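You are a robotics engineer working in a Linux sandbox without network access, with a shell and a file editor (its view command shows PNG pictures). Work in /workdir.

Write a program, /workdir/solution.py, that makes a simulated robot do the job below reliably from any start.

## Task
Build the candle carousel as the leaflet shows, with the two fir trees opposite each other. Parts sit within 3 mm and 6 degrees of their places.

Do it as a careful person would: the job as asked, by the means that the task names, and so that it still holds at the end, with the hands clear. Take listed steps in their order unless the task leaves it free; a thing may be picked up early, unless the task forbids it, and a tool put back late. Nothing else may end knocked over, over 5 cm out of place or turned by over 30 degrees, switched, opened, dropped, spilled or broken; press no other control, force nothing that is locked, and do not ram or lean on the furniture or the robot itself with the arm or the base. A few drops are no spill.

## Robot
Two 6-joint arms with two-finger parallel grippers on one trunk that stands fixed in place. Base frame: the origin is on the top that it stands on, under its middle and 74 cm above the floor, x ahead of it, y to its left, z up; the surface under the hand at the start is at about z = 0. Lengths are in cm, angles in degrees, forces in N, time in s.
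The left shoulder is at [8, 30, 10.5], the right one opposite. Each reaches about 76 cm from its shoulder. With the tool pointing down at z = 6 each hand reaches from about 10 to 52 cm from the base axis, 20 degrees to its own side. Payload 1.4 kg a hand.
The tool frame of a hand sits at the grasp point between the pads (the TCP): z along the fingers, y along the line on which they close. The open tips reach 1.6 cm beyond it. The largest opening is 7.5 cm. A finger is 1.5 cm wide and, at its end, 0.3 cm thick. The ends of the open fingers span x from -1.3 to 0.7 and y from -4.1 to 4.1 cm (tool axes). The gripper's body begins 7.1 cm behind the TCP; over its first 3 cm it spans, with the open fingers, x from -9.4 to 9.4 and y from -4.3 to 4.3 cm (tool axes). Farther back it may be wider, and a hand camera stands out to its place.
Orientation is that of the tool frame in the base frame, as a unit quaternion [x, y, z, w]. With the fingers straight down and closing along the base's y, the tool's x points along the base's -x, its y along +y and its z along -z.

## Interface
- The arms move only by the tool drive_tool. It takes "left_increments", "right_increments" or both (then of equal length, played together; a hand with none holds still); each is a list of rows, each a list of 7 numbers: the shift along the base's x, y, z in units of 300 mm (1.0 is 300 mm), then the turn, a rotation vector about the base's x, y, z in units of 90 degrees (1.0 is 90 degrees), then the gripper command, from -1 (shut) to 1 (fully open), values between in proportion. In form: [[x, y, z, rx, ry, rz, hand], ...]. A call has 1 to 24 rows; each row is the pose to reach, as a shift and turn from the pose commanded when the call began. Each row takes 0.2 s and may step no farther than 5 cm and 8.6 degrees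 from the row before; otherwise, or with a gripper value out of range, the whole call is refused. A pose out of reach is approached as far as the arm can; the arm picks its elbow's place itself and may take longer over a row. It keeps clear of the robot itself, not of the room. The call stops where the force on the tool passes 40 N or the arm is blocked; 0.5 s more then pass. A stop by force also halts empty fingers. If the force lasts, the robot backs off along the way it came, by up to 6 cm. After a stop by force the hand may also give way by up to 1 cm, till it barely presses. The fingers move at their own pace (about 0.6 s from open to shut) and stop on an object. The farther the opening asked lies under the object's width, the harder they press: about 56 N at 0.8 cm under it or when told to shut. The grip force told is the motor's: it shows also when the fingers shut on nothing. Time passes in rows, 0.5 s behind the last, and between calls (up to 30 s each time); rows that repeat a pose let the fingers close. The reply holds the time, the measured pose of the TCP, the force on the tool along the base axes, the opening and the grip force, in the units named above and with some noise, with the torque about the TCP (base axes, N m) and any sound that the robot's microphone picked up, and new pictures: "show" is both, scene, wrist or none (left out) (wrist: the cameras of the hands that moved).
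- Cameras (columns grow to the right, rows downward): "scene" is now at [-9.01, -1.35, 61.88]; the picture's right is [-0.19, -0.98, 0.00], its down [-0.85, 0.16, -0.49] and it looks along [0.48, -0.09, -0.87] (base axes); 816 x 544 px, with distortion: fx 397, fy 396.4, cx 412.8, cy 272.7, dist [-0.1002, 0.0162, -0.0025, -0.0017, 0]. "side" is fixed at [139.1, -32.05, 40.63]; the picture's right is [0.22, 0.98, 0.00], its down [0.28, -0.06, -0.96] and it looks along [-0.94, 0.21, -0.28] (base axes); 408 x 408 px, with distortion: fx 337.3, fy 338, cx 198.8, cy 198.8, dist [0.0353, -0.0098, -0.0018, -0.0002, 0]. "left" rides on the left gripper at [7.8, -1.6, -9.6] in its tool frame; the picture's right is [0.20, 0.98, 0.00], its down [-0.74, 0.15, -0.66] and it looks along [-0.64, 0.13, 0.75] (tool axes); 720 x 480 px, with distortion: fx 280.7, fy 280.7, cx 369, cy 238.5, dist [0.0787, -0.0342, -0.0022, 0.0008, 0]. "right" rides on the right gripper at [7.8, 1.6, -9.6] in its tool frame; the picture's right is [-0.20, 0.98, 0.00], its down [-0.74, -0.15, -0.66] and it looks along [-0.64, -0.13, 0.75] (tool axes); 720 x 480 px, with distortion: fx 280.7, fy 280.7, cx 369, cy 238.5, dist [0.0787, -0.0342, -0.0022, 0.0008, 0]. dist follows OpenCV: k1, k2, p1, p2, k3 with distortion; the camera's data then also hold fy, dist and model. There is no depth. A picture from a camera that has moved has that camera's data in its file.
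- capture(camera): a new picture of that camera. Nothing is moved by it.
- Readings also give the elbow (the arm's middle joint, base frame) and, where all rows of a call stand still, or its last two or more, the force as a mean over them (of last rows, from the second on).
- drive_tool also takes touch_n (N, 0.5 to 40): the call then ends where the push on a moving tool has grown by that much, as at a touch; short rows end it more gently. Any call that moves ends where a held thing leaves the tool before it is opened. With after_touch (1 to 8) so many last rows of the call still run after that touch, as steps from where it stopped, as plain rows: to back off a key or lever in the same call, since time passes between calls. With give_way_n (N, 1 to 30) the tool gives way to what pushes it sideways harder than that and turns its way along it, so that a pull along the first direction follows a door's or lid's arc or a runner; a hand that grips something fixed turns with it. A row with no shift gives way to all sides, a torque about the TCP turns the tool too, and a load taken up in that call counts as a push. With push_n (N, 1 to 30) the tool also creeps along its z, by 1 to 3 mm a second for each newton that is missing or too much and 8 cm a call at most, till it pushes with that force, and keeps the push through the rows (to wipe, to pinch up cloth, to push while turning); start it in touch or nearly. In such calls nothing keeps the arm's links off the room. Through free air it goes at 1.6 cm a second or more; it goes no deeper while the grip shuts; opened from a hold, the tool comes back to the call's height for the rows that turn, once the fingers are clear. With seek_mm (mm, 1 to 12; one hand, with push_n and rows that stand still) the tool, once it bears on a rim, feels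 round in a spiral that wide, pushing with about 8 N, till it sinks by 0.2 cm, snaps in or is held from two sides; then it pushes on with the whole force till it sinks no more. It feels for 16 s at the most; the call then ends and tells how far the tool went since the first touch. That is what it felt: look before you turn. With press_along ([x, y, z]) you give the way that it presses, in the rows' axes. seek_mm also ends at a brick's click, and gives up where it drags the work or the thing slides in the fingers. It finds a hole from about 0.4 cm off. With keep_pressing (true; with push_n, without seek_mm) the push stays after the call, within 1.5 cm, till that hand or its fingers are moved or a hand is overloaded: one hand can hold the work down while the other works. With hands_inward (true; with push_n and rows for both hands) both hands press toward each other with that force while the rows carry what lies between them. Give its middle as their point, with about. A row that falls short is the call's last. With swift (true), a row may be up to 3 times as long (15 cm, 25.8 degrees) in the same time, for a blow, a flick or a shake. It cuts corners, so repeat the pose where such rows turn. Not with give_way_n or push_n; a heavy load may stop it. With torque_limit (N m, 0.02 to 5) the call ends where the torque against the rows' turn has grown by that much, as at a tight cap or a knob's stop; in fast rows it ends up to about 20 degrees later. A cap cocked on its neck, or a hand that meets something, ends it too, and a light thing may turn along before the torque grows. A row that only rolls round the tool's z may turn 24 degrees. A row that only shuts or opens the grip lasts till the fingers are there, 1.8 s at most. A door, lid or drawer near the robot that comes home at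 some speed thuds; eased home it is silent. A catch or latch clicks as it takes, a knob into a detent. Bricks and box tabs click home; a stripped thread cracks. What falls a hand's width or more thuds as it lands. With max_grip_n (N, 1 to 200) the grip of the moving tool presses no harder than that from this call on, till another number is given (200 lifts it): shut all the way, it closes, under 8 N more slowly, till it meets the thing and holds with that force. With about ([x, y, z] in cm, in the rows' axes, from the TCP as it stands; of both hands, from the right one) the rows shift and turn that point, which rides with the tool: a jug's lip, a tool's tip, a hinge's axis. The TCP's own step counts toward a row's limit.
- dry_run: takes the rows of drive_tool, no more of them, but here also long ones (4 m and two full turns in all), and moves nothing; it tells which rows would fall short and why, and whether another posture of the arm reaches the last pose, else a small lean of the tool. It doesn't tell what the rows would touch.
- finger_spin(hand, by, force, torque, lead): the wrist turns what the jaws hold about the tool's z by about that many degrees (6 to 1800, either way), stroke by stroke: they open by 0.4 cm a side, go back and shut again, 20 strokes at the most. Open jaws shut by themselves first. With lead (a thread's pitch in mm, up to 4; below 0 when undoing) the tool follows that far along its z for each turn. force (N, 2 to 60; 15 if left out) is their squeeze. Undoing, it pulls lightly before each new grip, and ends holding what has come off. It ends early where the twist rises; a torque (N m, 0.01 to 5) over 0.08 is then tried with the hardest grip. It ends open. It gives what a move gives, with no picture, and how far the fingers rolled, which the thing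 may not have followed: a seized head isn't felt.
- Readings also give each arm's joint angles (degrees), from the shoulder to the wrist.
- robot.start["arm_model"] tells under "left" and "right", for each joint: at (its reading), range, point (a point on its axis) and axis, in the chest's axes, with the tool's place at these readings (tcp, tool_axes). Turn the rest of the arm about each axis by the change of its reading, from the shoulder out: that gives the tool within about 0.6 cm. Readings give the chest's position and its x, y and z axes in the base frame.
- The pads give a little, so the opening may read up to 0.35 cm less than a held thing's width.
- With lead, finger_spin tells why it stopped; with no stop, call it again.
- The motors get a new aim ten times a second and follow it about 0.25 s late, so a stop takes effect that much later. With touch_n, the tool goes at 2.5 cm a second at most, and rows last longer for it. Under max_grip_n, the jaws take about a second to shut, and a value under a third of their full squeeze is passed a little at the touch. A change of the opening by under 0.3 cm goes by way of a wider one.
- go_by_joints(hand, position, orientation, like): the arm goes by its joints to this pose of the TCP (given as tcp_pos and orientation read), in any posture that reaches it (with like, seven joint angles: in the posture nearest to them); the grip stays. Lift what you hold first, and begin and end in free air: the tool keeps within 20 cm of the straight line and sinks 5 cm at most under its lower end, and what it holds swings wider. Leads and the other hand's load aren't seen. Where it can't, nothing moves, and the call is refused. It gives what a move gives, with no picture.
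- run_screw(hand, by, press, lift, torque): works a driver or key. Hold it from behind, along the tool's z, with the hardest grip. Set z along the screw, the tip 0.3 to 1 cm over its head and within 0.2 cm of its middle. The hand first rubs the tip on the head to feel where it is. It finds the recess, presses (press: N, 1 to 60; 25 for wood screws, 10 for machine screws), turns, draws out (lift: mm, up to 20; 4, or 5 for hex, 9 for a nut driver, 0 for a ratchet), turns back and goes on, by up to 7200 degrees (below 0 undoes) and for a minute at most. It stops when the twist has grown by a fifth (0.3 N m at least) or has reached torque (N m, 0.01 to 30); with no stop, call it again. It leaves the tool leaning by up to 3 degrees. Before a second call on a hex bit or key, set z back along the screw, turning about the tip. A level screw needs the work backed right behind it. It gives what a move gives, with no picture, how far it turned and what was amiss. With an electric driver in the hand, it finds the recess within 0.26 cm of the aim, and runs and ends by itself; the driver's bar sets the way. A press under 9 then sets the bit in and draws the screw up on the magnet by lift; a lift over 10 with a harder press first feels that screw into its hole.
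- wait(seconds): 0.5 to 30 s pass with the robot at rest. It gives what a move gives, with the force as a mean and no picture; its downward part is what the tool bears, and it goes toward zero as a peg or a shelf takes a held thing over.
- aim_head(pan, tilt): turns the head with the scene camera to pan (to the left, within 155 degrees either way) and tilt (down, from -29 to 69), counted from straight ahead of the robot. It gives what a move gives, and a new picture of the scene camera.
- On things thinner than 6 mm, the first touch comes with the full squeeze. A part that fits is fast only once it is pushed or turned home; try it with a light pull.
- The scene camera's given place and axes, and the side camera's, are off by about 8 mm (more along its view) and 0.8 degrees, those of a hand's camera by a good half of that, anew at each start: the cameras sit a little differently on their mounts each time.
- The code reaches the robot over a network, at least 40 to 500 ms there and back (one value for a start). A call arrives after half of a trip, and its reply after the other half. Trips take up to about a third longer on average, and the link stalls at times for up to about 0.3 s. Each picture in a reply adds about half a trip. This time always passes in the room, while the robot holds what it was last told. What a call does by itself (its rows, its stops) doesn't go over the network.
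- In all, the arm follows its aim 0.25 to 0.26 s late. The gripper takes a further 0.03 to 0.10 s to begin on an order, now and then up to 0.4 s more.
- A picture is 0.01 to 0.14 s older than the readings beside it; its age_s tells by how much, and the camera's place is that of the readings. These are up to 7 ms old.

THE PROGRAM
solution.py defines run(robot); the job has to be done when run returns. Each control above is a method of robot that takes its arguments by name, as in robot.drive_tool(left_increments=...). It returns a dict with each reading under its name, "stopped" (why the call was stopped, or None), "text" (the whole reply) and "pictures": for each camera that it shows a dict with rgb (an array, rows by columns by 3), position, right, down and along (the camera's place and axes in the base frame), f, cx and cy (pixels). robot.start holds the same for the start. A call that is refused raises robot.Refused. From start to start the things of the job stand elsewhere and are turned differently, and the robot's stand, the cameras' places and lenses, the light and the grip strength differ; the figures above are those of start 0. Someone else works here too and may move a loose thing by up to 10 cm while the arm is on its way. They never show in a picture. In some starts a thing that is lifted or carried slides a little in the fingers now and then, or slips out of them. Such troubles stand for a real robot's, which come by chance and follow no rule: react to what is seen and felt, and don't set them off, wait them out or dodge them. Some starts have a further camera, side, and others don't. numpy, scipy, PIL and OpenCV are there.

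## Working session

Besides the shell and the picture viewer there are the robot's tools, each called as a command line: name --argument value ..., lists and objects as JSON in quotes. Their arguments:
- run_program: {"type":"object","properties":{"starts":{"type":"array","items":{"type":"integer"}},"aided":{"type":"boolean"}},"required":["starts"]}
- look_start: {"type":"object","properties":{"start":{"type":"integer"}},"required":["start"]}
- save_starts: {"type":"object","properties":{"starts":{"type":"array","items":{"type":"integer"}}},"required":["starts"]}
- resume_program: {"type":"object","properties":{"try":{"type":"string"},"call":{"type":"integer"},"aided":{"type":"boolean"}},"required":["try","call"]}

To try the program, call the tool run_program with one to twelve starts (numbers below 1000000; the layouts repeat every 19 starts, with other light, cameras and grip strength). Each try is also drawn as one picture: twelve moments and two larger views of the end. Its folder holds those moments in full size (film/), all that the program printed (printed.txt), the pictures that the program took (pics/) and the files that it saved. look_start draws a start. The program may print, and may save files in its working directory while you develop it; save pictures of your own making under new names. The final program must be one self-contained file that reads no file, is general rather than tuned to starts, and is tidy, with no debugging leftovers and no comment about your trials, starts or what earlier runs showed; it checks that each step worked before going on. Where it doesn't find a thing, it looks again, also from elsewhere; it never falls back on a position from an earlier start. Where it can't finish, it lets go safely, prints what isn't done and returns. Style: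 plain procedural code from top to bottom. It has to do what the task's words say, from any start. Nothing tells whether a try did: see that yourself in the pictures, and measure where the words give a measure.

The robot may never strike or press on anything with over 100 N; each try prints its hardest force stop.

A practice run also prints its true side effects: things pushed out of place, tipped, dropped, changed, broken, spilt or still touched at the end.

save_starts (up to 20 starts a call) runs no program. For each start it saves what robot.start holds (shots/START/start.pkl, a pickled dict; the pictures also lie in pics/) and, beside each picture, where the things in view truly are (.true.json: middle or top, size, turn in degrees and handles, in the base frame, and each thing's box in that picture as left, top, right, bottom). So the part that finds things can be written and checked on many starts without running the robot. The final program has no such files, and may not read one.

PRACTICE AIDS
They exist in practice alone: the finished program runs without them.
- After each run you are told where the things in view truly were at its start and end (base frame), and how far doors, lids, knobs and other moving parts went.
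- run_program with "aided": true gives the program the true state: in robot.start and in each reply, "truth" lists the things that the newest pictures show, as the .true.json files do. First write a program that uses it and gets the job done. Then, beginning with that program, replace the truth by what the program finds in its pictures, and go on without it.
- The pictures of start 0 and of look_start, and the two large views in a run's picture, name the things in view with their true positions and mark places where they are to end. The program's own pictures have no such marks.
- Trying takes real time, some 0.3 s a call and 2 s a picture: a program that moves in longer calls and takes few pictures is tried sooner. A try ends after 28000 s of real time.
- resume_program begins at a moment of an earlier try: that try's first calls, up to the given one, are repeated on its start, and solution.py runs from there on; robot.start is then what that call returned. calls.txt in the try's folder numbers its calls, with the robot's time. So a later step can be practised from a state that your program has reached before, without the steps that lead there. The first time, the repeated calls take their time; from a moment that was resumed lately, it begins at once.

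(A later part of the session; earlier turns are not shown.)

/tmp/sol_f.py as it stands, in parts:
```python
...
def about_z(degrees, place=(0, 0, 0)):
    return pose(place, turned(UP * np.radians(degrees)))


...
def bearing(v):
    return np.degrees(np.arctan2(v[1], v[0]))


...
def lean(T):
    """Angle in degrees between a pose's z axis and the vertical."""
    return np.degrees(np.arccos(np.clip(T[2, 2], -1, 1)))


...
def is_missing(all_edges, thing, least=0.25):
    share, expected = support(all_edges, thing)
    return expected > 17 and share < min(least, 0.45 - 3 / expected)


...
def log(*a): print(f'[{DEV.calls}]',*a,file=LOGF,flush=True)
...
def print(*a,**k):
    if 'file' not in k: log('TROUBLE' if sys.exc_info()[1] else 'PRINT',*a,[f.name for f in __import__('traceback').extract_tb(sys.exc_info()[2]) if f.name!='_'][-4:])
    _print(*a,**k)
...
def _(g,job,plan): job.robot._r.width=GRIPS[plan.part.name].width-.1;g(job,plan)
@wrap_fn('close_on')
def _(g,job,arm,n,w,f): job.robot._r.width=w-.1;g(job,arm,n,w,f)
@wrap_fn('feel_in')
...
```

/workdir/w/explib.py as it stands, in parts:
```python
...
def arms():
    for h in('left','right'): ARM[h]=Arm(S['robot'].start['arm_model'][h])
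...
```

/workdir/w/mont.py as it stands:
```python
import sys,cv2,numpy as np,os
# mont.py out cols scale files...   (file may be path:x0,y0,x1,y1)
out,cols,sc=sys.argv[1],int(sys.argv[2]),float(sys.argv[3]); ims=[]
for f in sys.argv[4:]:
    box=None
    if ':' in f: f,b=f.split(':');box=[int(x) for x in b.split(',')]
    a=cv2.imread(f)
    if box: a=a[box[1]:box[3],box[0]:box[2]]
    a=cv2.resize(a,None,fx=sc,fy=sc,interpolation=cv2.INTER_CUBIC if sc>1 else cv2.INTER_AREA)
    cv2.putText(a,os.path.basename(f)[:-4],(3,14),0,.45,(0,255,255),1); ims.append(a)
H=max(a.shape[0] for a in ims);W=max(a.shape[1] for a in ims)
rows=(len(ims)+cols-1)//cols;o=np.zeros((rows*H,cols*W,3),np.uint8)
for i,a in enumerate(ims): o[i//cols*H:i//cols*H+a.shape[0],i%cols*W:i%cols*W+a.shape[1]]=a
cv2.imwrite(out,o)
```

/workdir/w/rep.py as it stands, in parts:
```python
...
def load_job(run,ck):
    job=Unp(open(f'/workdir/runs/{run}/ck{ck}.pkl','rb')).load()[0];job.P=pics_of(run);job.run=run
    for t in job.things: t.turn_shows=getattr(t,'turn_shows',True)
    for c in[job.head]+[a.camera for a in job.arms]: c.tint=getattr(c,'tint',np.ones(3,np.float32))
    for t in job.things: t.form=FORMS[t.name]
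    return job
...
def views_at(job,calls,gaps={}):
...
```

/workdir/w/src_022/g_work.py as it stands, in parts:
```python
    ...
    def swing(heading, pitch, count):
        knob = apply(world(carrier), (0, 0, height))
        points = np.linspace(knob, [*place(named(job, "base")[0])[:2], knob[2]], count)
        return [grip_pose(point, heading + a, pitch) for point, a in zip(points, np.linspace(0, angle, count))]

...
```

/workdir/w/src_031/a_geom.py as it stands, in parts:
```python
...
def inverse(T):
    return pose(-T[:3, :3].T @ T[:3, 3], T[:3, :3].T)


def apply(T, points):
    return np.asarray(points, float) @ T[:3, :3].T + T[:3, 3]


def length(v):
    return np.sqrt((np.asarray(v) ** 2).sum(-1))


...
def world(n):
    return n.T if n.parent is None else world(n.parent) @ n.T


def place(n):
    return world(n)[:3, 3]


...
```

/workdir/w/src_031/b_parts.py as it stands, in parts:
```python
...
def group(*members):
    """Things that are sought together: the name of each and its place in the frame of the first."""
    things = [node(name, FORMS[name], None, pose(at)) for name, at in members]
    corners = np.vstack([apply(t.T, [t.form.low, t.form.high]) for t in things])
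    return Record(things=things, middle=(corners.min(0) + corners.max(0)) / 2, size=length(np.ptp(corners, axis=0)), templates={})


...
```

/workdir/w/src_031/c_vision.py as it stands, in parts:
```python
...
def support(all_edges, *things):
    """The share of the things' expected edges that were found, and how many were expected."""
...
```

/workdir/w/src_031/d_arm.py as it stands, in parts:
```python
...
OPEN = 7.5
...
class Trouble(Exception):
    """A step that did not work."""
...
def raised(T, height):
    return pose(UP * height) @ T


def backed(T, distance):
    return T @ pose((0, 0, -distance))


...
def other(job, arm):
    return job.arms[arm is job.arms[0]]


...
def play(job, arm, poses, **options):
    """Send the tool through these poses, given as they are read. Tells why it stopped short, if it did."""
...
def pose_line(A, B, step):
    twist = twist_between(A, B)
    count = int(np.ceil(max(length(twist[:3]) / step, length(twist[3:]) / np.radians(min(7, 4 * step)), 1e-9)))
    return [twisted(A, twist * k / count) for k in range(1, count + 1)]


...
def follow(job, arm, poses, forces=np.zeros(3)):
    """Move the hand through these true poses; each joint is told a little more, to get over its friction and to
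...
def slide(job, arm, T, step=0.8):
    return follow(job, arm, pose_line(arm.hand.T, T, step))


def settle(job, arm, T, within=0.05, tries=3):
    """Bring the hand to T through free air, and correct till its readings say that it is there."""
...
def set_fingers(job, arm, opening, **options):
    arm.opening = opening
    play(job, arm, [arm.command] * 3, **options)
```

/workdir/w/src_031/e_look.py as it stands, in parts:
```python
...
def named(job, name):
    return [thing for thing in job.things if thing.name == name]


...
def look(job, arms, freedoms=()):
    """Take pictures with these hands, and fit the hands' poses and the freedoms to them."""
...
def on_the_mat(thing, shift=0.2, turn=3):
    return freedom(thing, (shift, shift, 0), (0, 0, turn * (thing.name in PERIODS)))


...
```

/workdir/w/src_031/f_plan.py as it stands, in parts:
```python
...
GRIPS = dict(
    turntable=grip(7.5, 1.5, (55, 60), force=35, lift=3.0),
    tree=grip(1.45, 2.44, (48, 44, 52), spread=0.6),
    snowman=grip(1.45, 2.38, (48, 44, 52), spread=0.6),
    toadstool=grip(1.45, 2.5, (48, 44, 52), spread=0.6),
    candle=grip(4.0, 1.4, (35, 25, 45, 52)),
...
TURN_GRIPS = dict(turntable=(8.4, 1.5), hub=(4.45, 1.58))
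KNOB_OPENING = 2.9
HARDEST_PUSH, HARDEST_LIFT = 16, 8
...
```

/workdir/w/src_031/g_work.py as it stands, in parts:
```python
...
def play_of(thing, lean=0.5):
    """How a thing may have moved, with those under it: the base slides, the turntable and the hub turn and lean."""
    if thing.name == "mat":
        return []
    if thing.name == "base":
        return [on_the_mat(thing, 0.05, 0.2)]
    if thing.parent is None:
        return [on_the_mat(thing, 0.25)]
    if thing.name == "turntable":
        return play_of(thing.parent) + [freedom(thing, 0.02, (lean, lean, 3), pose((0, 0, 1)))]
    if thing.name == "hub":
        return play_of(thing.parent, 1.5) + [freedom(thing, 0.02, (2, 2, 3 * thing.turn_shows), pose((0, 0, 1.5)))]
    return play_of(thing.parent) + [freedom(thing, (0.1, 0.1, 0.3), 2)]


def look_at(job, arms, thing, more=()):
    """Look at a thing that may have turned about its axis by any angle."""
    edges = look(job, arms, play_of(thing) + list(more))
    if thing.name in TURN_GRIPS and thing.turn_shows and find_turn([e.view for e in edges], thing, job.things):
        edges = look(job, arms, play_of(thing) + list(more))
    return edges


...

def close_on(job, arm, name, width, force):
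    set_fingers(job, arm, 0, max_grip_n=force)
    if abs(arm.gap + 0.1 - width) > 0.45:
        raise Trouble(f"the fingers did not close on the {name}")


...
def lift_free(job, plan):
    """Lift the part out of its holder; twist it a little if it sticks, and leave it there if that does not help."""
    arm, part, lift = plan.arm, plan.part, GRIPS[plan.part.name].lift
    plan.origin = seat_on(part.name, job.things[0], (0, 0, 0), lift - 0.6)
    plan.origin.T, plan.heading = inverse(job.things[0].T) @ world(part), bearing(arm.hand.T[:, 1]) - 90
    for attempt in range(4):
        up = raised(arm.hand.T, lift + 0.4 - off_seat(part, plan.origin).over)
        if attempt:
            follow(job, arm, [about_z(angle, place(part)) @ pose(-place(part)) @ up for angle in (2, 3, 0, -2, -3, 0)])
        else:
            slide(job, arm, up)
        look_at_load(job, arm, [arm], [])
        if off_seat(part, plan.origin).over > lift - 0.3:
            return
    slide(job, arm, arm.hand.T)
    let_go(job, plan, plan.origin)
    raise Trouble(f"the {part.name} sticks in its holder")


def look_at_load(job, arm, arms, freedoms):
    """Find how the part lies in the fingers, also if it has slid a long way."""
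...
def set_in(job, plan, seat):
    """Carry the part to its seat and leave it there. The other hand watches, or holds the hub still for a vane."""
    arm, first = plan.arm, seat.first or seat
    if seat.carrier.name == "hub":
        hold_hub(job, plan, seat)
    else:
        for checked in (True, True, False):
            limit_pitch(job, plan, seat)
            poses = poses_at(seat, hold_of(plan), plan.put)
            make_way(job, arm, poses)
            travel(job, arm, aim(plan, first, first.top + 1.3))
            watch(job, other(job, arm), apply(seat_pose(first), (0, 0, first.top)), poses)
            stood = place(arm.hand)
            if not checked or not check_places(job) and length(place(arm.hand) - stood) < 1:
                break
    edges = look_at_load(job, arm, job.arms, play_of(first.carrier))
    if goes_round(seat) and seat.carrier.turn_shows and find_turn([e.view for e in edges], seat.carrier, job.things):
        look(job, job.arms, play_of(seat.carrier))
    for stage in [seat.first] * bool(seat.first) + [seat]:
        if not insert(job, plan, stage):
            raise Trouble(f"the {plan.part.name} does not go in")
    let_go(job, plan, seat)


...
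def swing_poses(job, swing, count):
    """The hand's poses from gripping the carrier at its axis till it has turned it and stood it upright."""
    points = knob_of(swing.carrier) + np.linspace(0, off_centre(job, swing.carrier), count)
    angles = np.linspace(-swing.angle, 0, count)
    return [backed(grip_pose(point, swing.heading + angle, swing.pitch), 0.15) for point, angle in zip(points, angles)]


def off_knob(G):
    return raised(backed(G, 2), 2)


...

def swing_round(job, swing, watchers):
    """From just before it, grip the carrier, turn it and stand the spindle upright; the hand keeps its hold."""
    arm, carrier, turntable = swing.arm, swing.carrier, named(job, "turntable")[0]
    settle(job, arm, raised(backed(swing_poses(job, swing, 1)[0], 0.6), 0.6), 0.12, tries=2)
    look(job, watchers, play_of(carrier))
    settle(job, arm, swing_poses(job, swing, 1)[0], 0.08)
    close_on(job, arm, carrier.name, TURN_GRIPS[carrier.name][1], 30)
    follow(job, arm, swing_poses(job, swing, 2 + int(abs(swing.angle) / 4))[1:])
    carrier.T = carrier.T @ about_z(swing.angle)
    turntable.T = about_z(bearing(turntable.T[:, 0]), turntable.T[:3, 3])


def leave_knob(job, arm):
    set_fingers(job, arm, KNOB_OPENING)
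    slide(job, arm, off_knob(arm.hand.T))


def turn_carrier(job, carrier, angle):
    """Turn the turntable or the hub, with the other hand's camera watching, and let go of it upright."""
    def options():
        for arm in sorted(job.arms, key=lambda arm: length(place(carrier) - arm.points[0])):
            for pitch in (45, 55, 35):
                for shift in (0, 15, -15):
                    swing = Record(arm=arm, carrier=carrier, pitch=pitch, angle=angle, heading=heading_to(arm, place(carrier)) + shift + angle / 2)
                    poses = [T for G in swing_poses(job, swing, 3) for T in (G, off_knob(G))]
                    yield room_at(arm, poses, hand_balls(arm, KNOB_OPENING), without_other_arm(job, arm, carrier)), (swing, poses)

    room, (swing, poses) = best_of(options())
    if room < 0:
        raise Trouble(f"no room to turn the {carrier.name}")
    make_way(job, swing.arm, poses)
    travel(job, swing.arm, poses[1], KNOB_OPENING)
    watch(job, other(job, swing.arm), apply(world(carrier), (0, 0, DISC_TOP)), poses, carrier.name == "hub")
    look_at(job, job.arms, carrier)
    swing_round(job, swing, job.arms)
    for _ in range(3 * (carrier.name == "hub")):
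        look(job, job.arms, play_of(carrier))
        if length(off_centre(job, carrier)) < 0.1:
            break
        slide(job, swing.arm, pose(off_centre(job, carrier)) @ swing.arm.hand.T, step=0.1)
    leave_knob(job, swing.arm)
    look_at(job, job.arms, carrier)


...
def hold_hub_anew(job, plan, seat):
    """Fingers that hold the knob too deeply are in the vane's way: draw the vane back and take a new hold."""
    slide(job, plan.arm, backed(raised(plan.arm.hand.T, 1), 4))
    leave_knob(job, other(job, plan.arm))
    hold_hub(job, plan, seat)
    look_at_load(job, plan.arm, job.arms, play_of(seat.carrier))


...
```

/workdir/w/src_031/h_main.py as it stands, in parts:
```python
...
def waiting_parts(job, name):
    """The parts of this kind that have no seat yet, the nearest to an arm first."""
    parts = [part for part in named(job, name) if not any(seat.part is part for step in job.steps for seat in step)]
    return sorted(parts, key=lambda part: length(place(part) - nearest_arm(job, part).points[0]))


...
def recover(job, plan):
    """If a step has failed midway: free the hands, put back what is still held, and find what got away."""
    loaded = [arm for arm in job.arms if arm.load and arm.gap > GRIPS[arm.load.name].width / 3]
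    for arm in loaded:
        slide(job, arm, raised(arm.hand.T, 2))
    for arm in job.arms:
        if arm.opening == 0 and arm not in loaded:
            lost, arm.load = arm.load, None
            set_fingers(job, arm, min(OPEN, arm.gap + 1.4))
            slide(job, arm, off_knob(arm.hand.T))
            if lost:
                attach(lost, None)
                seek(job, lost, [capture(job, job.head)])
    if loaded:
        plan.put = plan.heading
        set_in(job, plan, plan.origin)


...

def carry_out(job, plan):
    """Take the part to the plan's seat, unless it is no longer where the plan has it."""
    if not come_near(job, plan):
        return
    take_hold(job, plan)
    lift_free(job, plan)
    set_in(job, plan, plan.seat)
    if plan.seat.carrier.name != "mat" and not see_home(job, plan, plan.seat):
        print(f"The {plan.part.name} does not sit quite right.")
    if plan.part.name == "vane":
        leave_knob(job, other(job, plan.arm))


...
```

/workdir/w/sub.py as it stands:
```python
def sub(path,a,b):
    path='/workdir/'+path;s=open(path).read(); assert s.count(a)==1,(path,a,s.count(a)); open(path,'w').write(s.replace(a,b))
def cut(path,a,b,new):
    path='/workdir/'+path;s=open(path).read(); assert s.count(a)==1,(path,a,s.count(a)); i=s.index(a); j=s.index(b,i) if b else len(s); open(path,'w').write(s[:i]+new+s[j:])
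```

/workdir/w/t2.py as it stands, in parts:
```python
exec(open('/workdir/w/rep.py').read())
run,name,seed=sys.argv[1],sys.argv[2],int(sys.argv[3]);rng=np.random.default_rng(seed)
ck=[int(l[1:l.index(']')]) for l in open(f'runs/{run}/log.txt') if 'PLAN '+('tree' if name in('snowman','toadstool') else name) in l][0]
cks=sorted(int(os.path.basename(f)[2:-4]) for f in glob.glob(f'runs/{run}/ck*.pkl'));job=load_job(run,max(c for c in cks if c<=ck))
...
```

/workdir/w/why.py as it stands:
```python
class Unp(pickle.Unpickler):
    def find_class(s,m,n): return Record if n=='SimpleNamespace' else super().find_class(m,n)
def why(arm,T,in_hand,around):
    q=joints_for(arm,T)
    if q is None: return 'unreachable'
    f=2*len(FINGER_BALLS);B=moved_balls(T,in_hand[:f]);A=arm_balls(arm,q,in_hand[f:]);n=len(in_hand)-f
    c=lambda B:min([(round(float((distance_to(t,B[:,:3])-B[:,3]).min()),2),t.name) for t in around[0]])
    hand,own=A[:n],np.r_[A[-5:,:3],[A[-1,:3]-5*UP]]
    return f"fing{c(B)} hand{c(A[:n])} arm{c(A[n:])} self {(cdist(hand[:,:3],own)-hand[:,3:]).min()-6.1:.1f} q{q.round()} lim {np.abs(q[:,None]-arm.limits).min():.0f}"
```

View /workdir/w/a.png

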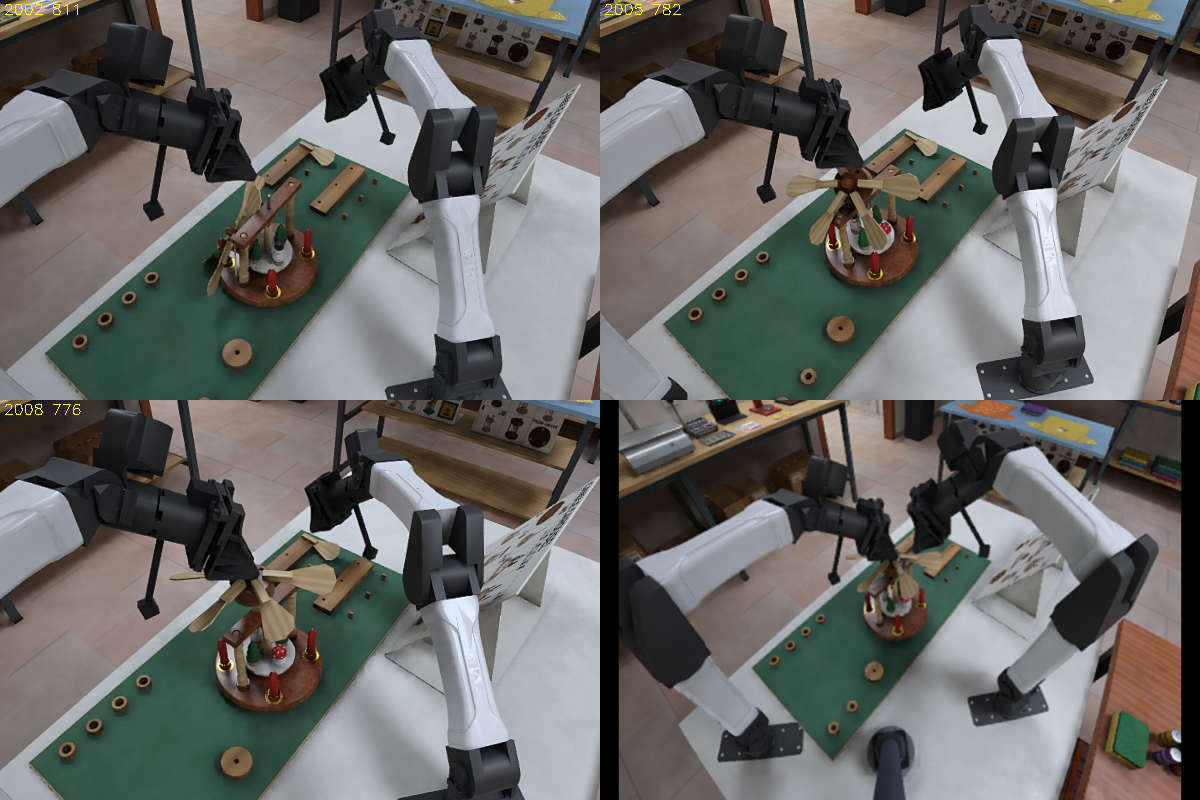

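```bash
cd /workdir; s(){ awk -v a=$2 -v b=$3 '{n=$1; gsub(/[\[\]]/,"",n); if(n+0>=a && n+0<=b) print}' runs/031_start$1/log.txt | grep -v 'CHECKP' | sed 's/  */ /g; s/true sway.*//; s/\[ /[/g; s/np.float64//g' | cut -c1-150; }; s 2011 701 712; ls runs/031_start2011/v70* | sed 's/.*\/v//; s/.jpg//' | tr '\n' ' '; F=$(ls runs/031_start2011/v70[4-9]r.jpg | head -2); python3 w/mont.py w/a.png 2 0.45 $F runs/031_start2011/v712r.jpg runs/031_start2011/v715r.jpg; for k in 0 1 2 3 4 5 6 7 8 9 10 11; do echo -n "$k: "; awk '/PLAN vane/{p=1} p&&/lifted/{printf "%s ", $3; p=0}' runs/031_start$((2000+k))/log.txt; echo -n " | "; awk '/PLAN vane/{p=1} p&&/ take_hold vane/{s=$NF} p&&/shut right/{printf "%s ", s; p=0}' runs/031_start$((2000+k))/log.txt; echo; done
```

```text
[701] PLAN vane [61.6 -7.3] right pitch 48 turn 0 at 2.0 put 0 room 0.71 seat [38.5 -5.9]
[703] check [((0.58), 276, 'base'), ((0.64), 27, 'vane')]
[704] look look_at right found 174 of 362 moved [-0.01 -0.31 0.33 0.08 0.25 0.25] rest [-0.01 -0.3 0.32 0.07 0.25 0.25]
[704] look_at vane[0.14 0.07 0. ]2.7 s0.62/73
[706] look look_at right found 245 of 559 moved [0.05 0.02 0.19 -0.79 1.73 0.88] rest [0.05 -0.21 0.43 -0.73 1.92 1.07]
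[706] look_at vane[0.17 0.1 0. ]0.7 s0.52/168
[709] look take_hold right found 214 of 498 moved [-0.13 -0.02 -0.13 -0.28 0.53 0.37] rest [-0.09 -0.21 0.27 -0.96 2.3 1.36]
[709] take_hold vane[0.26 0.34 0. ]1.0 s0.33/208
[712] look take_hold right found 206 of 496 moved [-0.01 0.09 -0.08 -0.1 0.39 -0.01] rest [-0.09 -0.12 0.19 -1.05 2.67 1.35]
[712] take_hold vane[0.21 0.18 0. ]0.2 s0.34/214
704r 706r 709r 0: b0.05 b0.09 b0.32 b0.10 b0.07 b0.24  | s0.56/156 s0.58/153 s0.56/178 s0.57/171 s0.54/169 s0.50/174 
1: b0.17 b0.12 b0.32 b0.16 b0.03 b0.50  | s0.54/168 s0.51/167 s0.47/171 s0.60/178 s0.51/170 s0.42/174 
2: b0.11 b0.06 b0.19 b0.67 b0.13 b0.20  | s0.54/188 s0.54/190 s0.47/206 s0.41/208 s0.54/196 s0.43/206 
3: b0.10 b0.07 b0.37 b0.17 b0.09 b0.07 b0.48  | s0.54/170 s0.52/172 s0.49/185 s0.58/184 s0.59/183 s0.54/183 s0.48/184 
4: b0.05 b0.14 b0.39 b1.04 b0.16 b0.28  | s0.50/188 s0.53/176 s0.47/206 s0.34/194 s0.46/192 s0.44/207 
5: b0.07 b0.13 b0.31 b0.16 b0.06 b0.32  | s0.51/168 s0.53/162 s0.49/187 s0.52/183 s0.51/189 s0.44/192 
6: b0.09 b0.18 b0.27 b0.54 b0.25 b0.04  | s0.52/183 s0.45/190 s0.45/192 s0.39/200 s0.50/195 s0.47/188 
7: b0.12 b0.08 b0.29 b0.88 b0.03 b0.37  | s0.52/188 s0.52/198 s0.45/210 s0.38/206 s0.50/210 s0.46/206 
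8: b0.09 b0.12 b0.40 b0.38 b0.05 b0.34  | s0.50/198 s0.51/202 s0.51/196 s0.39/213 s0.52/215 s0.43/212 
9: b0.04 b0.05 b0.26 b0.30 b0.12 b0.28  | s0.56/190 s0.54/196 s0.51/192 s0.65/200 s0.58/194 s0.51/200 
10: b0.09 b0.13 b0.15 b0.26 b0.04 b0.20  | s0.51/182 s0.50/180 s0.49/198 s0.55/188 s0.53/180 s0.48/198 
11: b0.04 b0.11 b0.26 b1.35  | s0.51/203 s0.50/202 s0.43/220 s0.34/214 
```

View /workdir/w/a.png

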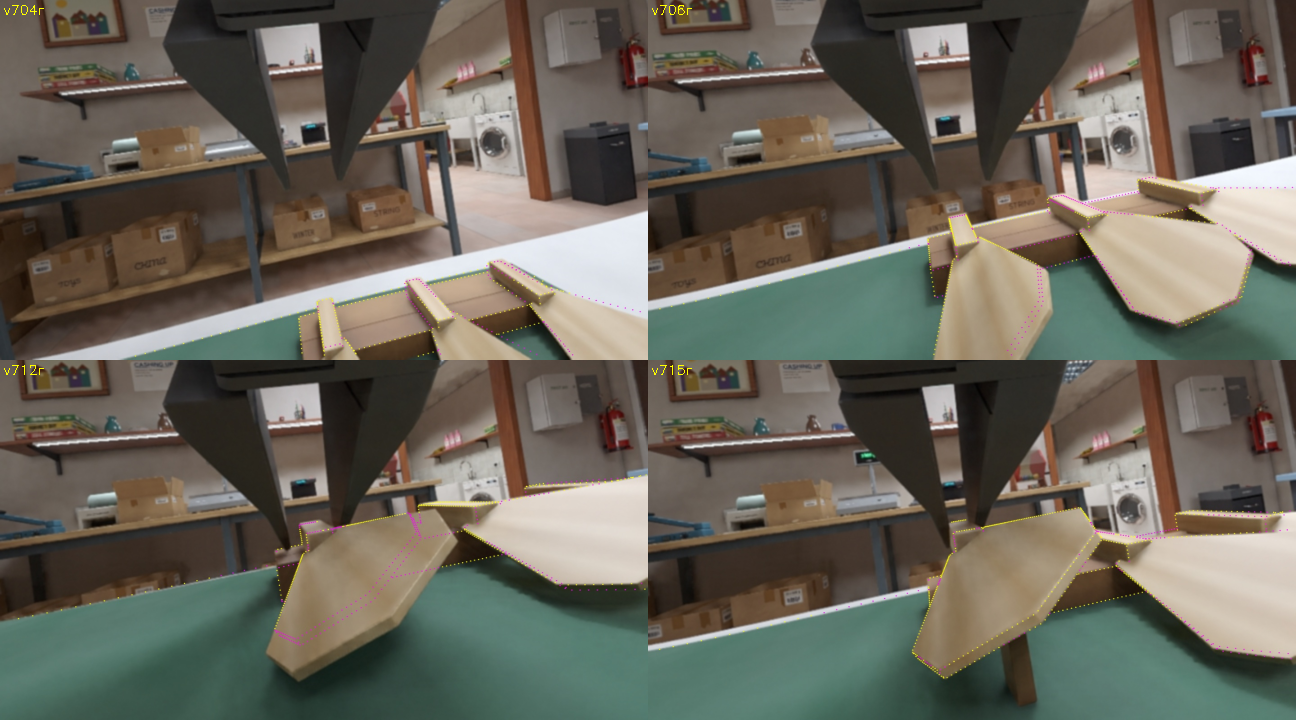

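```bash
cd /workdir; sed -n '/^def look(/,/^def /p;/^def draw_map/,/^def /p' src/e_look.py; sed -n '/^def on_the_mat/,/^def /p;/^def freedom/,/^def /p;/^def search_widely/,/^def /p' src/*.py; grep -n 'vane=grip\|^GRIPS' -A2 src/f_plan.py | head; cat w/dev2.py | head -20
```

```text
def look(job, arms, freedoms=()):
    """Take pictures with these hands, and fit the hands' poses and the freedoms to them."""
    views, hands = [capture(job, arm.camera) for arm in arms], [hand_freedom(arm) for arm in arms]
    targets = [t for t in job.things if t.name == "mat" or min(length(place(t) - place(v.camera)) for v in views) < 55]
    if any(hub.parent and hub.parent.name == "turntable" for hub in named(job, "hub")):
        # Pillars and crossbar sway with the hub.
        targets = [t for t in targets if t.name not in ("pillar", "crossbar")]
    # Vanes rock in their holes, so each may lie a little differently at each look.
    movers = [free.node for free in freedoms]
    rocking = {vane: vane.T for vane in named(job, "vane") if vane.parent in movers and vane not in movers}
    all_edges = fit(views, targets, job.things, hands + list(freedoms) + [freedom(vane, 0.07, 1.5, pose((0, 0, 0.5))) for vane in rocking])
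    for vane, T in rocking.items():
        vane.T = T
    for arm, free, edges in zip(arms, hands, all_edges):
        if edges.found.sum() > max(60, 0.3 * edges.weight.sum()):
            learn_errors(arm, arm.q, arm.hand.T, free)
        arm.hand.T = true_pose(arm, arm.q)
    return all_edges


def on_the_mat(thing, shift=0.2, turn=3):
def draw_map(job, scene, shots):
    """Fit all things and all views to each other, and learn the arms' errors anew from that."""
    for name in ("turntable", "hub"):
        find_turn(shots, named(job, name)[0], job.things)
    for shift in (0.3, 0.1):
        hands = [freedom(view.camera.parent, shift, 1.5 * shift) for view in shots]
        things = [on_the_mat(thing, shift, 0.3 if thing.name == "mat" else 3) for thing in job.things]
        fit([scene] + shots, job.things, job.things, things + hands + [freedom(job.head, shift, shift)])
    for arm in job.arms:
        arm.sightings = []
    for view, free in zip(shots, hands):
        learn_errors(view.arm, view.q, free.node.T, free)
    take_reading(job, job.reply)


def view_pose(arm, spot, turn, distance, height):
def freedom(n, shift=0.0, turn=0.0, frame=np.eye(4)):
    """How far the node may be off (cm and degrees, one number or one per axis of a frame fixed in it)."""
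    sigma = np.r_[np.ones(3) * shift, np.radians(np.ones(3) * turn)]
    return Record(node=n, frame=frame, basis=np.diag(sigma)[:, sigma > 0], used=np.zeros((sigma > 0).sum()))


def edge_motion(edges, freedoms):
def search_widely(views, targets, things, free):
    """Search as far as a freedom reaches: a camera's by all that it sees, a thing's by its own edges."""
    riders = [t for t in targets if rides_on(t, free.node)]
    own = [view for view in views if rides_on(view.camera, free.node)]
    views, targets = (own, [t for t in targets if t not in riders]) if own else (views, riders)
    reach = 180
    while targets and reach >= 12:
        all_edges = [expected_edges(view, targets, things) for view in views]
        motion = np.concatenate([length(edge_motion(edges, [free])[1]) for edges in all_edges])
        reach = min(reach // 3, int(3 * np.percentile(motion, 95))) if len(motion) > 5 else 0
        if reach >= 4:
            search(all_edges, free, reach)


def fit(views, targets, things, freedoms):
def on_the_mat(thing, shift=0.2, turn=3):
    return freedom(thing, (shift, shift, 0), (0, 0, turn * (thing.name in PERIODS)))


def find_turn(views, thing, things):
14:GRIPS = dict(
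15-    turntable=grip(7.5, 1.5, (55, 60), force=35, lift=3.0),
16-    tree=grip(1.45, 2.44, (48, 44, 52), spread=0.6),
--
23:    vane=grip(1.95, 1.16, (48, 44, 50), force=45, spread=0.6, lift=1.5),
24-)
25-# The parts that are not round, and the places along them at which they may be gripped.
import json,pickle,glob,os,time,sys
for f in sorted(glob.glob('/workdir/src/*.py')): exec(compile(open(f).read(),f,'exec'))
exec(open('/workdir/w/util.py').read())
```

```bash
cd /workdir; export OMP_NUM_THREADS=1; cat > /tmp/t.py <<'EOF'
exec(open('/workdir/w/rep.py').read())
import re
np.set_printoptions(precision=2,suppress=True,linewidth=200)
_cap=capture
def trial(st,idx,var):
    global capture
    run=f'031_start{st}';L=open(f'runs/{run}/log.txt').read()
    m=list(re.finditer(r'\[(\d+)\] PLAN vane',L))[idx];ck=int(m.group(1));rest=L[m.end():];rest=rest[:rest.index('lifted')]
    calls=[(int(a),b) for a,b in re.findall(r'\[(\d+)\] look (\w+) right',rest)]
    if not os.path.exists(f'runs/{run}/ck{ck}.pkl'): return 'nock'
    job=load_job(run,ck);job.robot=None;arm=job.arms[1];part=waiting_parts(job,'vane')[0];p0=place(part)
    shift,nb=var
    for c,tag in calls:
        capture=_cap;V,_=views_at(job,[c],dict(right=1.1 if tag=='look_at_load' else GRIPS['vane'].opening));capture=lambda job,cam:V[0]
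        others=[v for v in named(job,'vane') if v.parent is None and v is not part and length(place(v)-place(part))<16]
        if tag=='look_at_load':
            if part.parent is None:
                origin=world(part);part.T=inverse(H)@origin;part.parent=arm.hand;part.T[1,3]-=apply(part.T,(2,0,1.95))[1];arm.load=part;T0=part.T.copy()
            E=look_at_load(job,arm,[arm],[])
            return f"d{length((part.T-T0)[:3,3]):.2f} s{s:.2f} r{r:.1f} m{mv:.2f}"
        E=look(job,[arm],[on_the_mat(part,shift)]+[on_the_mat(v,.05,nb) for v in others if nb]);H=arm.hand.T.copy();s=support(E,part)[0];r=np.degrees(length(arm.last_miss[3:]));mv=length(place(part)-p0)
for st,idx in eval(sys.argv[1]):
    print(st,idx,' | '.join(trial(st,idx,v) for v in ((.25,0),(.05,0),(.05,3),(.12,3))),flush=True)
EOF
(python3 /tmp/t.py "[(2011,3),(2004,3),(2006,3),(2001,5),(2000,4)]" > /tmp/o1 2>&1 & python3 /tmp/t.py "[(2007,3),(2002,3),(2008,3),(2008,5),(2009,3)]" > /tmp/o2 2>&1; wait); cat /tmp/o1 /tmp/o2
```

```text
2011 3 d1.21 s0.34 r3.1 m1.00 | d0.06 s0.65 r3.0 m0.12 | d0.06 s0.63 r2.8 m0.11 | d0.06 s0.63 r2.9 m0.16
2004 3 d0.45 s0.34 r2.8 m0.23 | d0.06 s0.57 r2.7 m0.17 | d0.06 s0.59 r2.4 m0.13 | d0.06 s0.59 r2.5 m0.18
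2006 3 d0.67 s0.39 r2.0 m0.36 | d0.13 s0.60 r1.6 m0.13 | d0.14 s0.61 r1.8 m0.09 | d0.14 s0.60 r1.8 m0.11
2001 5 d0.53 s0.44 r0.6 m0.68 | d0.53 s0.44 r0.6 m0.66 | d0.53 s0.44 r0.6 m0.66 | d0.44 s0.42 r0.8 m0.70
2000 4 d0.17 s0.54 r1.5 m0.10 | d0.17 s0.54 r1.5 m0.09 | d0.14 s0.58 r1.5 m0.08 | d0.14 s0.58 r1.5 m0.11
2007 3 d0.48 s0.38 r2.1 m0.33 | d0.06 s0.63 r2.0 m0.14 | d0.06 s0.64 r2.0 m0.17 | d0.06 s0.64 r2.1 m0.22
2002 3 d0.63 s0.41 r2.1 m0.44 | d0.08 s0.60 r1.6 m0.10 | d0.05 s0.63 r1.8 m0.13 | d0.05 s0.64 r1.9 m0.17
2008 3 d0.81 s0.37 r2.2 m0.58 | d0.08 s0.54 r1.7 m0.10 | d0.04 s0.60 r2.0 m0.09 | d0.04 s0.61 r2.2 m0.14
2008 5 d0.29 s0.44 r1.4 m0.79 | d0.25 s0.45 r1.4 m0.46 | d0.25 s0.45 r1.4 m0.46 | d0.27 s0.45 r1.4 m0.75
2009 3 d0.09 s0.64 r1.6 m0.11 | d0.09 s0.65 r1.6 m0.10 | d0.07 s0.66 r1.8 m0.10 | d0.06 s0.66 r1.8 m0.12
```

```bash
cd /workdir; s(){ awk -v a=$2 -v b=$3 '{n=$1; gsub(/[\[\]]/,"",n); if(n+0>=a && n+0<=b) print}' runs/031_start$1/log.txt | grep -v 'CHECKP\|\] check' | sed 's/  */ /g; s/true sway.*//; s/\[ /[/g; s/np.float64//g; s/moved \[[^]]*\]//' | cut -c1-130; }; s 2003 772 784; for k in 0 1 2 3 4 5 6 7 8 9 10 11; do echo -n "$k: "; awk '/PLAN/{n=$1; gsub(/[\[\]]/,"",n); if(p) printf "%s%d ", substr(nm,1,2), n-p; p=n; nm=$3}' runs/031_start$((2000+k))/log.txt; echo -n " | feel "; awk '/PLAN vane/{if(s)printf "%d",c; c=0; s=1} /feel_in/{c++} END{printf "%d",c}' runs/031_start$((2000+k))/log.txt;  echo -n " shutL "; awk '/PLAN vane/{s=1} s&&/shut left/{printf "%s ",$4}' runs/031_start$((2000+k))/log.txt; echo; done; python3 w/mont.py w/a.png 2 0.45 $(ls runs/031_start2003/v77[5-9]l.jpg runs/031_start2003/v78[0-4]l.jpg | tail -2)
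```

```text
[773] look take_hold right found 339 of 600  rest [-0.2 -0.01 0.15 0.12 0.1 -0.49]
[773] take_hold vane[-0.22 0.01 0. ]0.2 s0.49/185
[774] shut right 1.07 49.8
[776] look look_at_load right found 359 of 579  rest [-0.1 -0. 0.01 0.13 0.13 -0.48]
[776] look_at_load vane[-0.29 -0.03 -0.01]1.6 s0.62/166
[776] lifted b0.37 z1.68 a1.7
[778] look look_at left found 171 of 256  rest [0.01 0.11 -0.03 0.06 0.06 0.01]
[778] look_at turnt[-0.01 0.05 0. ]3.3 s0.00/0 hub[0.02 -0.07 0. ]2.9 s0.68/130
[781] look swing_round left found 269 of 470  rest [-0.03 -0.03 -0.08 -0.14 -0.08 -0.28]
[781] swing_round turnt[-0. 0.01 0. ]0.8 s0.20/4 hub[-0.02 -0. 0. ]0.5 s0.59/172
[784] shut left 0.0 10.5
[784] TROUBLE Trying again: the fingers did not close on the hub ['hold_hub', '<lambda>', 'swing_round', 'close_on']
0: tu40 tr47 to56 tr68 sn31 ca31 ca35 ca30 ca35 pi32 pi29 cr59 hu35 va39 va82 va43 va45 va41  | feel 111111 shutL 1.45 1.47 1.48 1.46 1.47 1.48 
1: tu60 tr34 sn64 to7 to48 tr38 ca31 ca35 ca34 ca35 pi34 pi32 cr47 hu36 va43 va81 va41 va51 va44  | feel 111111 shutL 1.5 1.47 1.49 1.46 1.44 1.48 
2: tu49 sn31 tr46 tr52 to7 to44 ca32 ca37 ca31 ca40 pi37 pi32 cr66 hu46 va40 va76 va40 va41 va40  | feel 1111156 shutL 1.45 1.48 1.49 1.51 1.47 0.0 
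3: tu48 tr60 to53 tr54 sn1 sn31 ca38 ca36 ca34 ca34 pi34 pi38 cr123 hu36 va43 va81 va74 va44 va41 va45  | feel 1131111 shutL 1.48 1.49 0.0 1.48 1.44 1.47 1.48 
4: tu33 tr45 to49 tr53 sn33 ca32 ca43 ca35 ca39 pi30 pi33 cr53 hu43 va45 va78 va46 va45 va43  | feel 111111 shutL 1.45 1.47 1.47 1.46 1.5 1.44 
5: tu38 tr48 to51 tr52 sn30 ca41 ca41 ca29 ca32 pi35 pi35 cr41 hu33 va44 va77 va45 va45 va41  | feel 1111132 shutL 1.5 1.46 1.44 1.47 1.48 
6: tu52 tr35 sn52 to49 tr40 ca35 ca34 ca32 ca40 pi30 pi33 cr16 cr75 hu52 va51 va82 va56 va50 va47  | feel 111111 shutL 1.5 1.48 1.5 1.5 1.46 1.48 
7: tu41 tr54 to53 tr56 sn41 ca31 ca44 ca30 ca36 pi36 pi41 cr46 hu34 va41 va82 va46 va42 va40  | feel 111111 shutL 1.47 1.49 1.48 1.45 1.46 1.49 
8: tu37 tr45 to55 tr59 sn33 ca33 ca39 ca30 ca34 pi32 pi33 cr43 hu33 va40 va83 va42 va42 va38  | feel 1111116 shutL 1.45 1.46 1.47 1.48 1.48 0.02 
9: tu35 tr53 to48 tr50 sn31 ca34 ca34 ca34 ca35 pi31 pi33 cr17 cr16 cr48 hu31 va39 va87 va41 va40 va45  | feel 111111 shutL 1.47 1.49 1.48 1.44 1.42 1.44 
10: tu40 tr47 to49 tr53 sn38 ca31 ca41 ca34 ca36 pi38 pi44 cr59 hu34 va46 va48 va44 va45 va79  | feel 111111 shutL 1.48 1.47 1.44 1.47 1.49 1.5 
11: tu47 tr47 to52 sn48 tr36 ca40 ca35 ca30 ca36 pi33 pi32 cr44 hu32 va44 va75 va48  | feel 1111 shutL 1.48 1.46 1.45 1.47 
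```

View /workdir/w/a.png

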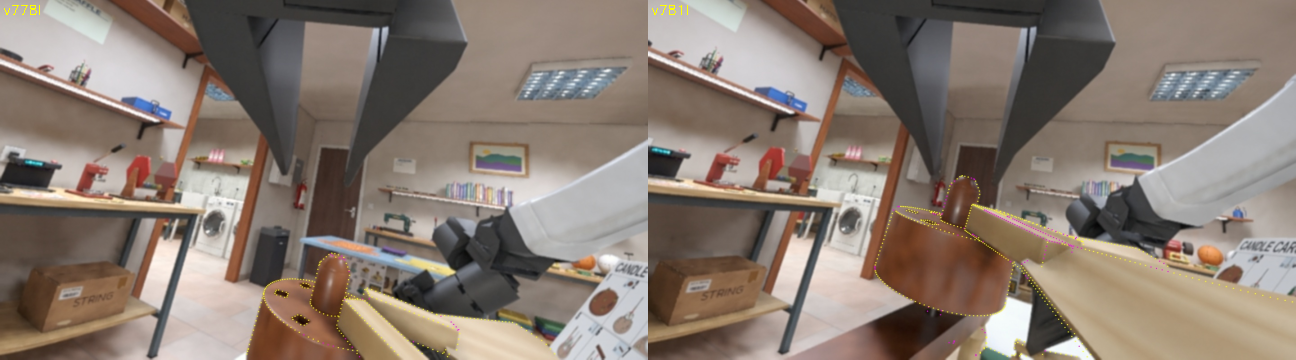

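```bash
cd /workdir; export OMP_NUM_THREADS=1; sed -i 's/    shift,nb=var/    shift,snap=var;nb=0\n    if snap:\n        holes=[apply(r.T,(0,y,.42)) for r in named(job,"rack") for y in (-7,0,7)];h=min(holes,key=lambda h:length(h-p0));part.T=pose(h,part.T[:3,:3]);print(f"(snap {length(h-p0):.2f})",end="");p0=h/; s/((.25,0),(.05,0),(.05,3),(.12,3))/((.05,0),(.02,0),(.02,1),(.001,1))/' /tmp/t.py
(python3 /tmp/t.py "[(2011,3),(2004,5),(2002,5),(2001,5),(2000,4),(2003,1),(2006,1)]" > /tmp/o1 2>&1 & python3 /tmp/t.py "[(2007,3),(2007,5),(2005,5),(2008,5),(2009,3),(2010,2),(2000,0)]" > /tmp/o2 2>&1; wait); cat /tmp/o1 /tmp/o2
sed -n '/^def is_missing/,/^def /p' src/*.py; grep -n 'class Trouble' -A3 src/*.py; echo hub support at swing_round:; for k in 0 1 3 4 6 7 9 10; do grep -h ' swing_round turnt.*hub' runs/031_start$((2000+k))/log.txt | awk '{printf "%s ",$NF}'; echo; done
```

```text
(snap 0.03)(snap 0.03)2011 3 d0.06 s0.65 r3.0 m0.12 | d0.05 s0.64 r2.9 m0.09 | d0.05 s0.64 r3.0 m0.09 | d0.05 s0.62 r2.7 m0.00
(snap 0.07)(snap 0.07)2004 5 d0.25 s0.45 r1.4 m0.43 | d0.20 s0.46 r2.2 m0.15 | d0.20 s0.46 r2.3 m0.15 | d0.19 s0.45 r2.2 m0.00
(snap 0.04)(snap 0.04)2002 5 d0.41 s0.47 r1.4 m0.30 | d0.31 s0.54 r2.4 m0.11 | d0.34 s0.51 r2.2 m0.10 | d0.27 s0.58 r2.8 m0.00
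(snap 0.03)(snap 0.03)2001 5 d0.53 s0.44 r0.6 m0.66 | d0.24 s0.35 r0.7 m0.13 | d0.22 s0.50 r1.9 m0.14 | d0.23 s0.33 r0.5 m0.00
(snap 0.03)(snap 0.03)2000 4 d0.17 s0.54 r1.5 m0.09 | d0.17 s0.56 r1.5 m0.08 | d0.17 s0.56 r1.5 m0.07 | d0.21 s0.54 r1.6 m0.00
(snap 0.03)(snap 0.03)2003 1 d0.16 s0.52 r0.3 m0.13 | d0.15 s0.52 r0.5 m0.12 | d0.15 s0.52 r0.5 m0.10 | d0.12 s0.51 r0.6 m0.00
(snap 0.04)(snap 0.04)2006 1 d0.09 s0.45 r0.2 m0.12 | d0.08 s0.46 r0.2 m0.11 | d0.08 s0.45 r0.2 m0.10 | d0.10 s0.45 r0.3 m0.00
(snap 0.02)(snap 0.02)2007 3 d0.06 s0.63 r2.0 m0.14 | d0.06 s0.63 r2.0 m0.07 | d0.06 s0.64 r2.1 m0.06 | d0.07 s0.60 r1.8 m0.00
(snap 0.03)(snap 0.03)2007 5 d0.11 s0.46 r1.2 m0.37 | d0.07 s0.48 r2.0 m0.14 | d0.07 s0.48 r2.0 m0.13 | d0.07 s0.50 r2.6 m0.00
(snap 0.04)(snap 0.04)2005 5 d0.28 s0.46 r1.3 m0.27 | d0.19 s0.51 r2.1 m0.08 | d0.20 s0.50 r2.0 m0.07 | d0.22 s0.49 r2.0 m0.00
(snap 0.05)(snap 0.05)2008 5 d0.25 s0.45 r1.4 m0.46 | d0.13 s0.33 r1.2 m0.06 | d0.19 s0.48 r1.8 m0.11 | d0.18 s0.49 r2.0 m0.00
(snap 0.02)(snap 0.02)2009 3 d0.09 s0.65 r1.6 m0.10 | d0.09 s0.65 r1.6 m0.08 | d0.09 s0.64 r1.6 m0.07 | d0.10 s0.62 r1.6 m0.00
(snap 0.07)(snap 0.07)2010 2 d0.12 s0.49 r0.7 m0.25 | d0.12 s0.49 r0.4 m0.15 | d0.11 s0.49 r0.4 m0.16 | d0.09 s0.51 r0.7 m0.00
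(snap 0.01)(snap 0.01)2000 0 d0.20 s0.56 r0.3 m0.10 | d0.20 s0.56 r0.3 m0.07 | d0.20 s0.56 r0.3 m0.06 | d0.19 s0.55 r0.4 m0.00
def is_missing(all_edges, thing, least=0.25):
    share, expected = support(all_edges, thing)
    return expected > 17 and share < min(least, 0.45 - 3 / expected)


def go_to_rest(job):
src/d_arm.py:22:class Trouble(Exception):
src/d_arm.py-23-    """A step that did not work."""
src/d_arm.py-24-
src/d_arm.py-25-
hub support at swing_round:
s0.67/206 s0.65/186 s0.67/150 s0.60/88 s0.61/91 s0.60/84 s0.63/123 
s0.69/200 s0.65/184 s0.64/144 s0.61/87 s0.66/87 s0.65/82 s0.63/124 
s0.63/186 s0.63/202 s0.59/172 s0.62/169 s0.63/82 s0.65/94 s0.62/95 s0.65/117 
s0.59/178 s0.67/176 s0.64/143 s0.63/77 s0.64/76 s0.59/83 s0.61/134 
s0.62/180 s0.64/184 s0.61/151 s0.62/78 s0.61/84 s0.59/91 s0.62/138 
s0.62/184 s0.66/206 s0.67/151 s0.65/89 s0.65/86 s0.65/89 s0.62/136 
s0.64/194 s0.63/183 s0.60/130 s0.60/78 s0.53/86 s0.62/79 s0.67/114 
s0.65/190 s0.66/209 s0.67/170 s0.61/94 s0.60/92 s0.62/96 s0.62/128 
```

```bash
cd /workdir; export OMP_NUM_THREADS=1; cat > /tmp/e.py <<'EOF'
exec(open('/workdir/w/sub.py').read())
G='src/g_work.py';H='src/h_main.py'
sub('src/d_arm.py','''    """A step that did not work."""
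''','''    """A step that did not work."""


class Mishap(Trouble):
    """Something that trying again would only make worse."""
''')
sub('src/f_plan.py','KNOB_OPENING = 2.9','KNOB_OPENING = 2.7')
sub(G,'''    """How a thing may have moved, with those under it: the base slides, the turntable and the hub turn and lean."""''',
'''    """How a thing may have moved, with those under it: the base slides, the turntable and the hub turn and lean,
    and a vane in its rack only turns."""''')
sub(G,'''        return [on_the_mat(thing, 0.25)]''','''        return [on_the_mat(thing, 0.02 if thing.name == "vane" else 0.25)]''')
sub(G,'''def close_on(job, arm, name, width, force):
    set_fingers(job, arm, 0, max_grip_n=force)
    if abs(arm.gap + 0.1 - width) > 0.45:
        raise Trouble(f"the fingers did not close on the {name}")
''','''def closes_on(job, arm, width, force):
    """Shut the fingers. Tells whether they hold something of this width."""
    set_fingers(job, arm, 0, max_grip_n=force)
    return abs(arm.gap + 0.1 - width) < 0.45


def close_on(job, arm, name, width, force):
    if not closes_on(job, arm, width, force):
        raise Trouble(f"the fingers did not close on the {name}")
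''')
sub(G,'''            raise Trouble(f"the {plan.part.name} does not go in")''','''            if seat is plan.origin:
                raise Mishap(f"the {plan.part.name} does not go back into its holder")
            raise Trouble(f"the {plan.part.name} does not go in")''')
cut(G,'def swing_round(','def turn_carrier(','''def see_hub_on(edges, carrier):
    if carrier.name == "hub" and is_missing(edges, carrier, 0.33):
        raise Mishap("the hub has come off the spindle")


def grip_knob(job, swing, watchers):
    """From just before it, grip the carrier at its axis. If it gets away, look again and reach a little farther."""
    arm, carrier = swing.arm, swing.carrier
    for farther in (0, 0.15, 0.3):
        settle(job, arm, raised(backed(swing_poses(job, swing, 1)[0], 0.6), 0.6), 0.12, tries=2)
        see_hub_on(look(job, watchers, play_of(carrier)), carrier)
        settle(job, arm, backed(swing_poses(job, swing, 1)[0], -farther), 0.08)
        if closes_on(job, arm, TURN_GRIPS[carrier.name][1], 30):
            return
        set_fingers(job, arm, KNOB_OPENING)
    slide(job, arm, off_knob(arm.hand.T))
    raise Trouble(f"the fingers did not close on the {carrier.name}")


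def swing_round(job, swing, watchers):
    """Grip the carrier, turn it and stand the spindle upright; the hand keeps its hold."""
    carrier, turntable = swing.carrier, named(job, "turntable")[0]
    grip_knob(job, swing, watchers)
    follow(job, swing.arm, swing_poses(job, swing, 2 + int(abs(swing.angle) / 4))[1:])
    carrier.T = carrier.T @ about_z(swing.angle)
    turntable.T = about_z(bearing(turntable.T[:, 0]), turntable.T[:3, 3])


def draw_off(job, arm):
    """Let go and draw the hand back. Fingers opened wide at the knob would wedge between two vanes and take the
    hub along, so they are only eased at first and opened farther up."""
    gap = arm.gap
    set_fingers(job, arm, min(OPEN, gap + 0.65))
    slide(job, arm, raised(arm.hand.T, 0.8))
    set_fingers(job, arm, min(OPEN, gap + 1.25))
    slide(job, arm, raised(off_knob(arm.hand.T), -0.7))


''')
sub(G,'''    leave_knob(job, swing.arm)
    look_at(job, job.arms, carrier)''','''    draw_off(job, swing.arm)
    see_hub_on(look_at(job, job.arms, carrier), carrier)''')
sub(G,'leave_knob(job, other(job, plan.arm))','draw_off(job, other(job, plan.arm))')
sub(H,'leave_knob(job, other(job, plan.arm))','draw_off(job, other(job, plan.arm))')
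sub(H,'''            set_fingers(job, arm, min(OPEN, arm.gap + 1.4))
            slide(job, arm, off_knob(arm.hand.T))
''','''            draw_off(job, arm)
''')
sub(H,'''            carry_out(job, plan)
        except Trouble as trouble:''','''            carry_out(job, plan)
        except Mishap:
            raise
        except Trouble as trouble:''')
sub(H,'''    set_fingers(job, arm, min(OPEN, arm.gap + 1.4))
    play(job, arm, pose_line(arm.command, off_knob''','''    set_fingers(job, arm, min(OPEN, arm.gap + 0.7))
    play(job, arm, pose_line(arm.command, off_knob''')
EOF
python3 /tmp/e.py; sed -i 's/leave_knob/draw_off/' w/harness.py; sed -i "s/@wrap_fn('close_on')/@wrap_fn('closes_on')/; s/def _(g,job,arm,n,w,f): job.robot._r.width=w-.1;g(job,arm,n,w,f)/def _(g,job,arm,w,f): job.robot._r.width=w-.1;return g(job,arm,w,f)/" w/xf.py; grep -n leave_knob src/*.py; sed -n '/^def set_fingers/,/^def /p;/^def settle/,/^def /p' src/d_arm.py; ./mk w/xf.py; cp solution.py /tmp/sol_f.py; (SOL=/tmp/sol_f.py python3 w/fake.py 1 > /tmp/f1.txt 2>&1 &  BASE=45,-14,150 SOL=/tmp/sol_f.py python3 w/fake.py 2 > /tmp/f2.txt 2>&1 & wait); for k in 1 2; do tail -2 /tmp/f$k.txt; grep -c SITS /tmp/fake_start$k/log.txt; grep 'TROUBLE\|CRASH' /tmp/fake_start$k/log.txt | head -5; done
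```

```text
def settle(job, arm, T, within=0.05, tries=3):
    """Bring the hand to T through free air, and correct till its readings say that it is there."""
    for _ in range(tries):
        arm.lag = np.clip(arm.lag + 0.35 * slide(job, arm, T), -0.8, 0.8)
        miss = twist_between(arm.hand.T, T)
        if length(miss[:2]) < within and abs(miss[2]) < 2 * within and length(miss[3:]) < 0.15 * within:
            break


def set_fingers(job, arm, opening, **options):
def set_fingers(job, arm, opening, **options):
    arm.opening = opening
    play(job, arm, [arm.command] * 3, **options)
calls 409 rows 2725 pics 4 cpu 107
19
calls 420 rows 2791 pics 6 cpu 105
19
```

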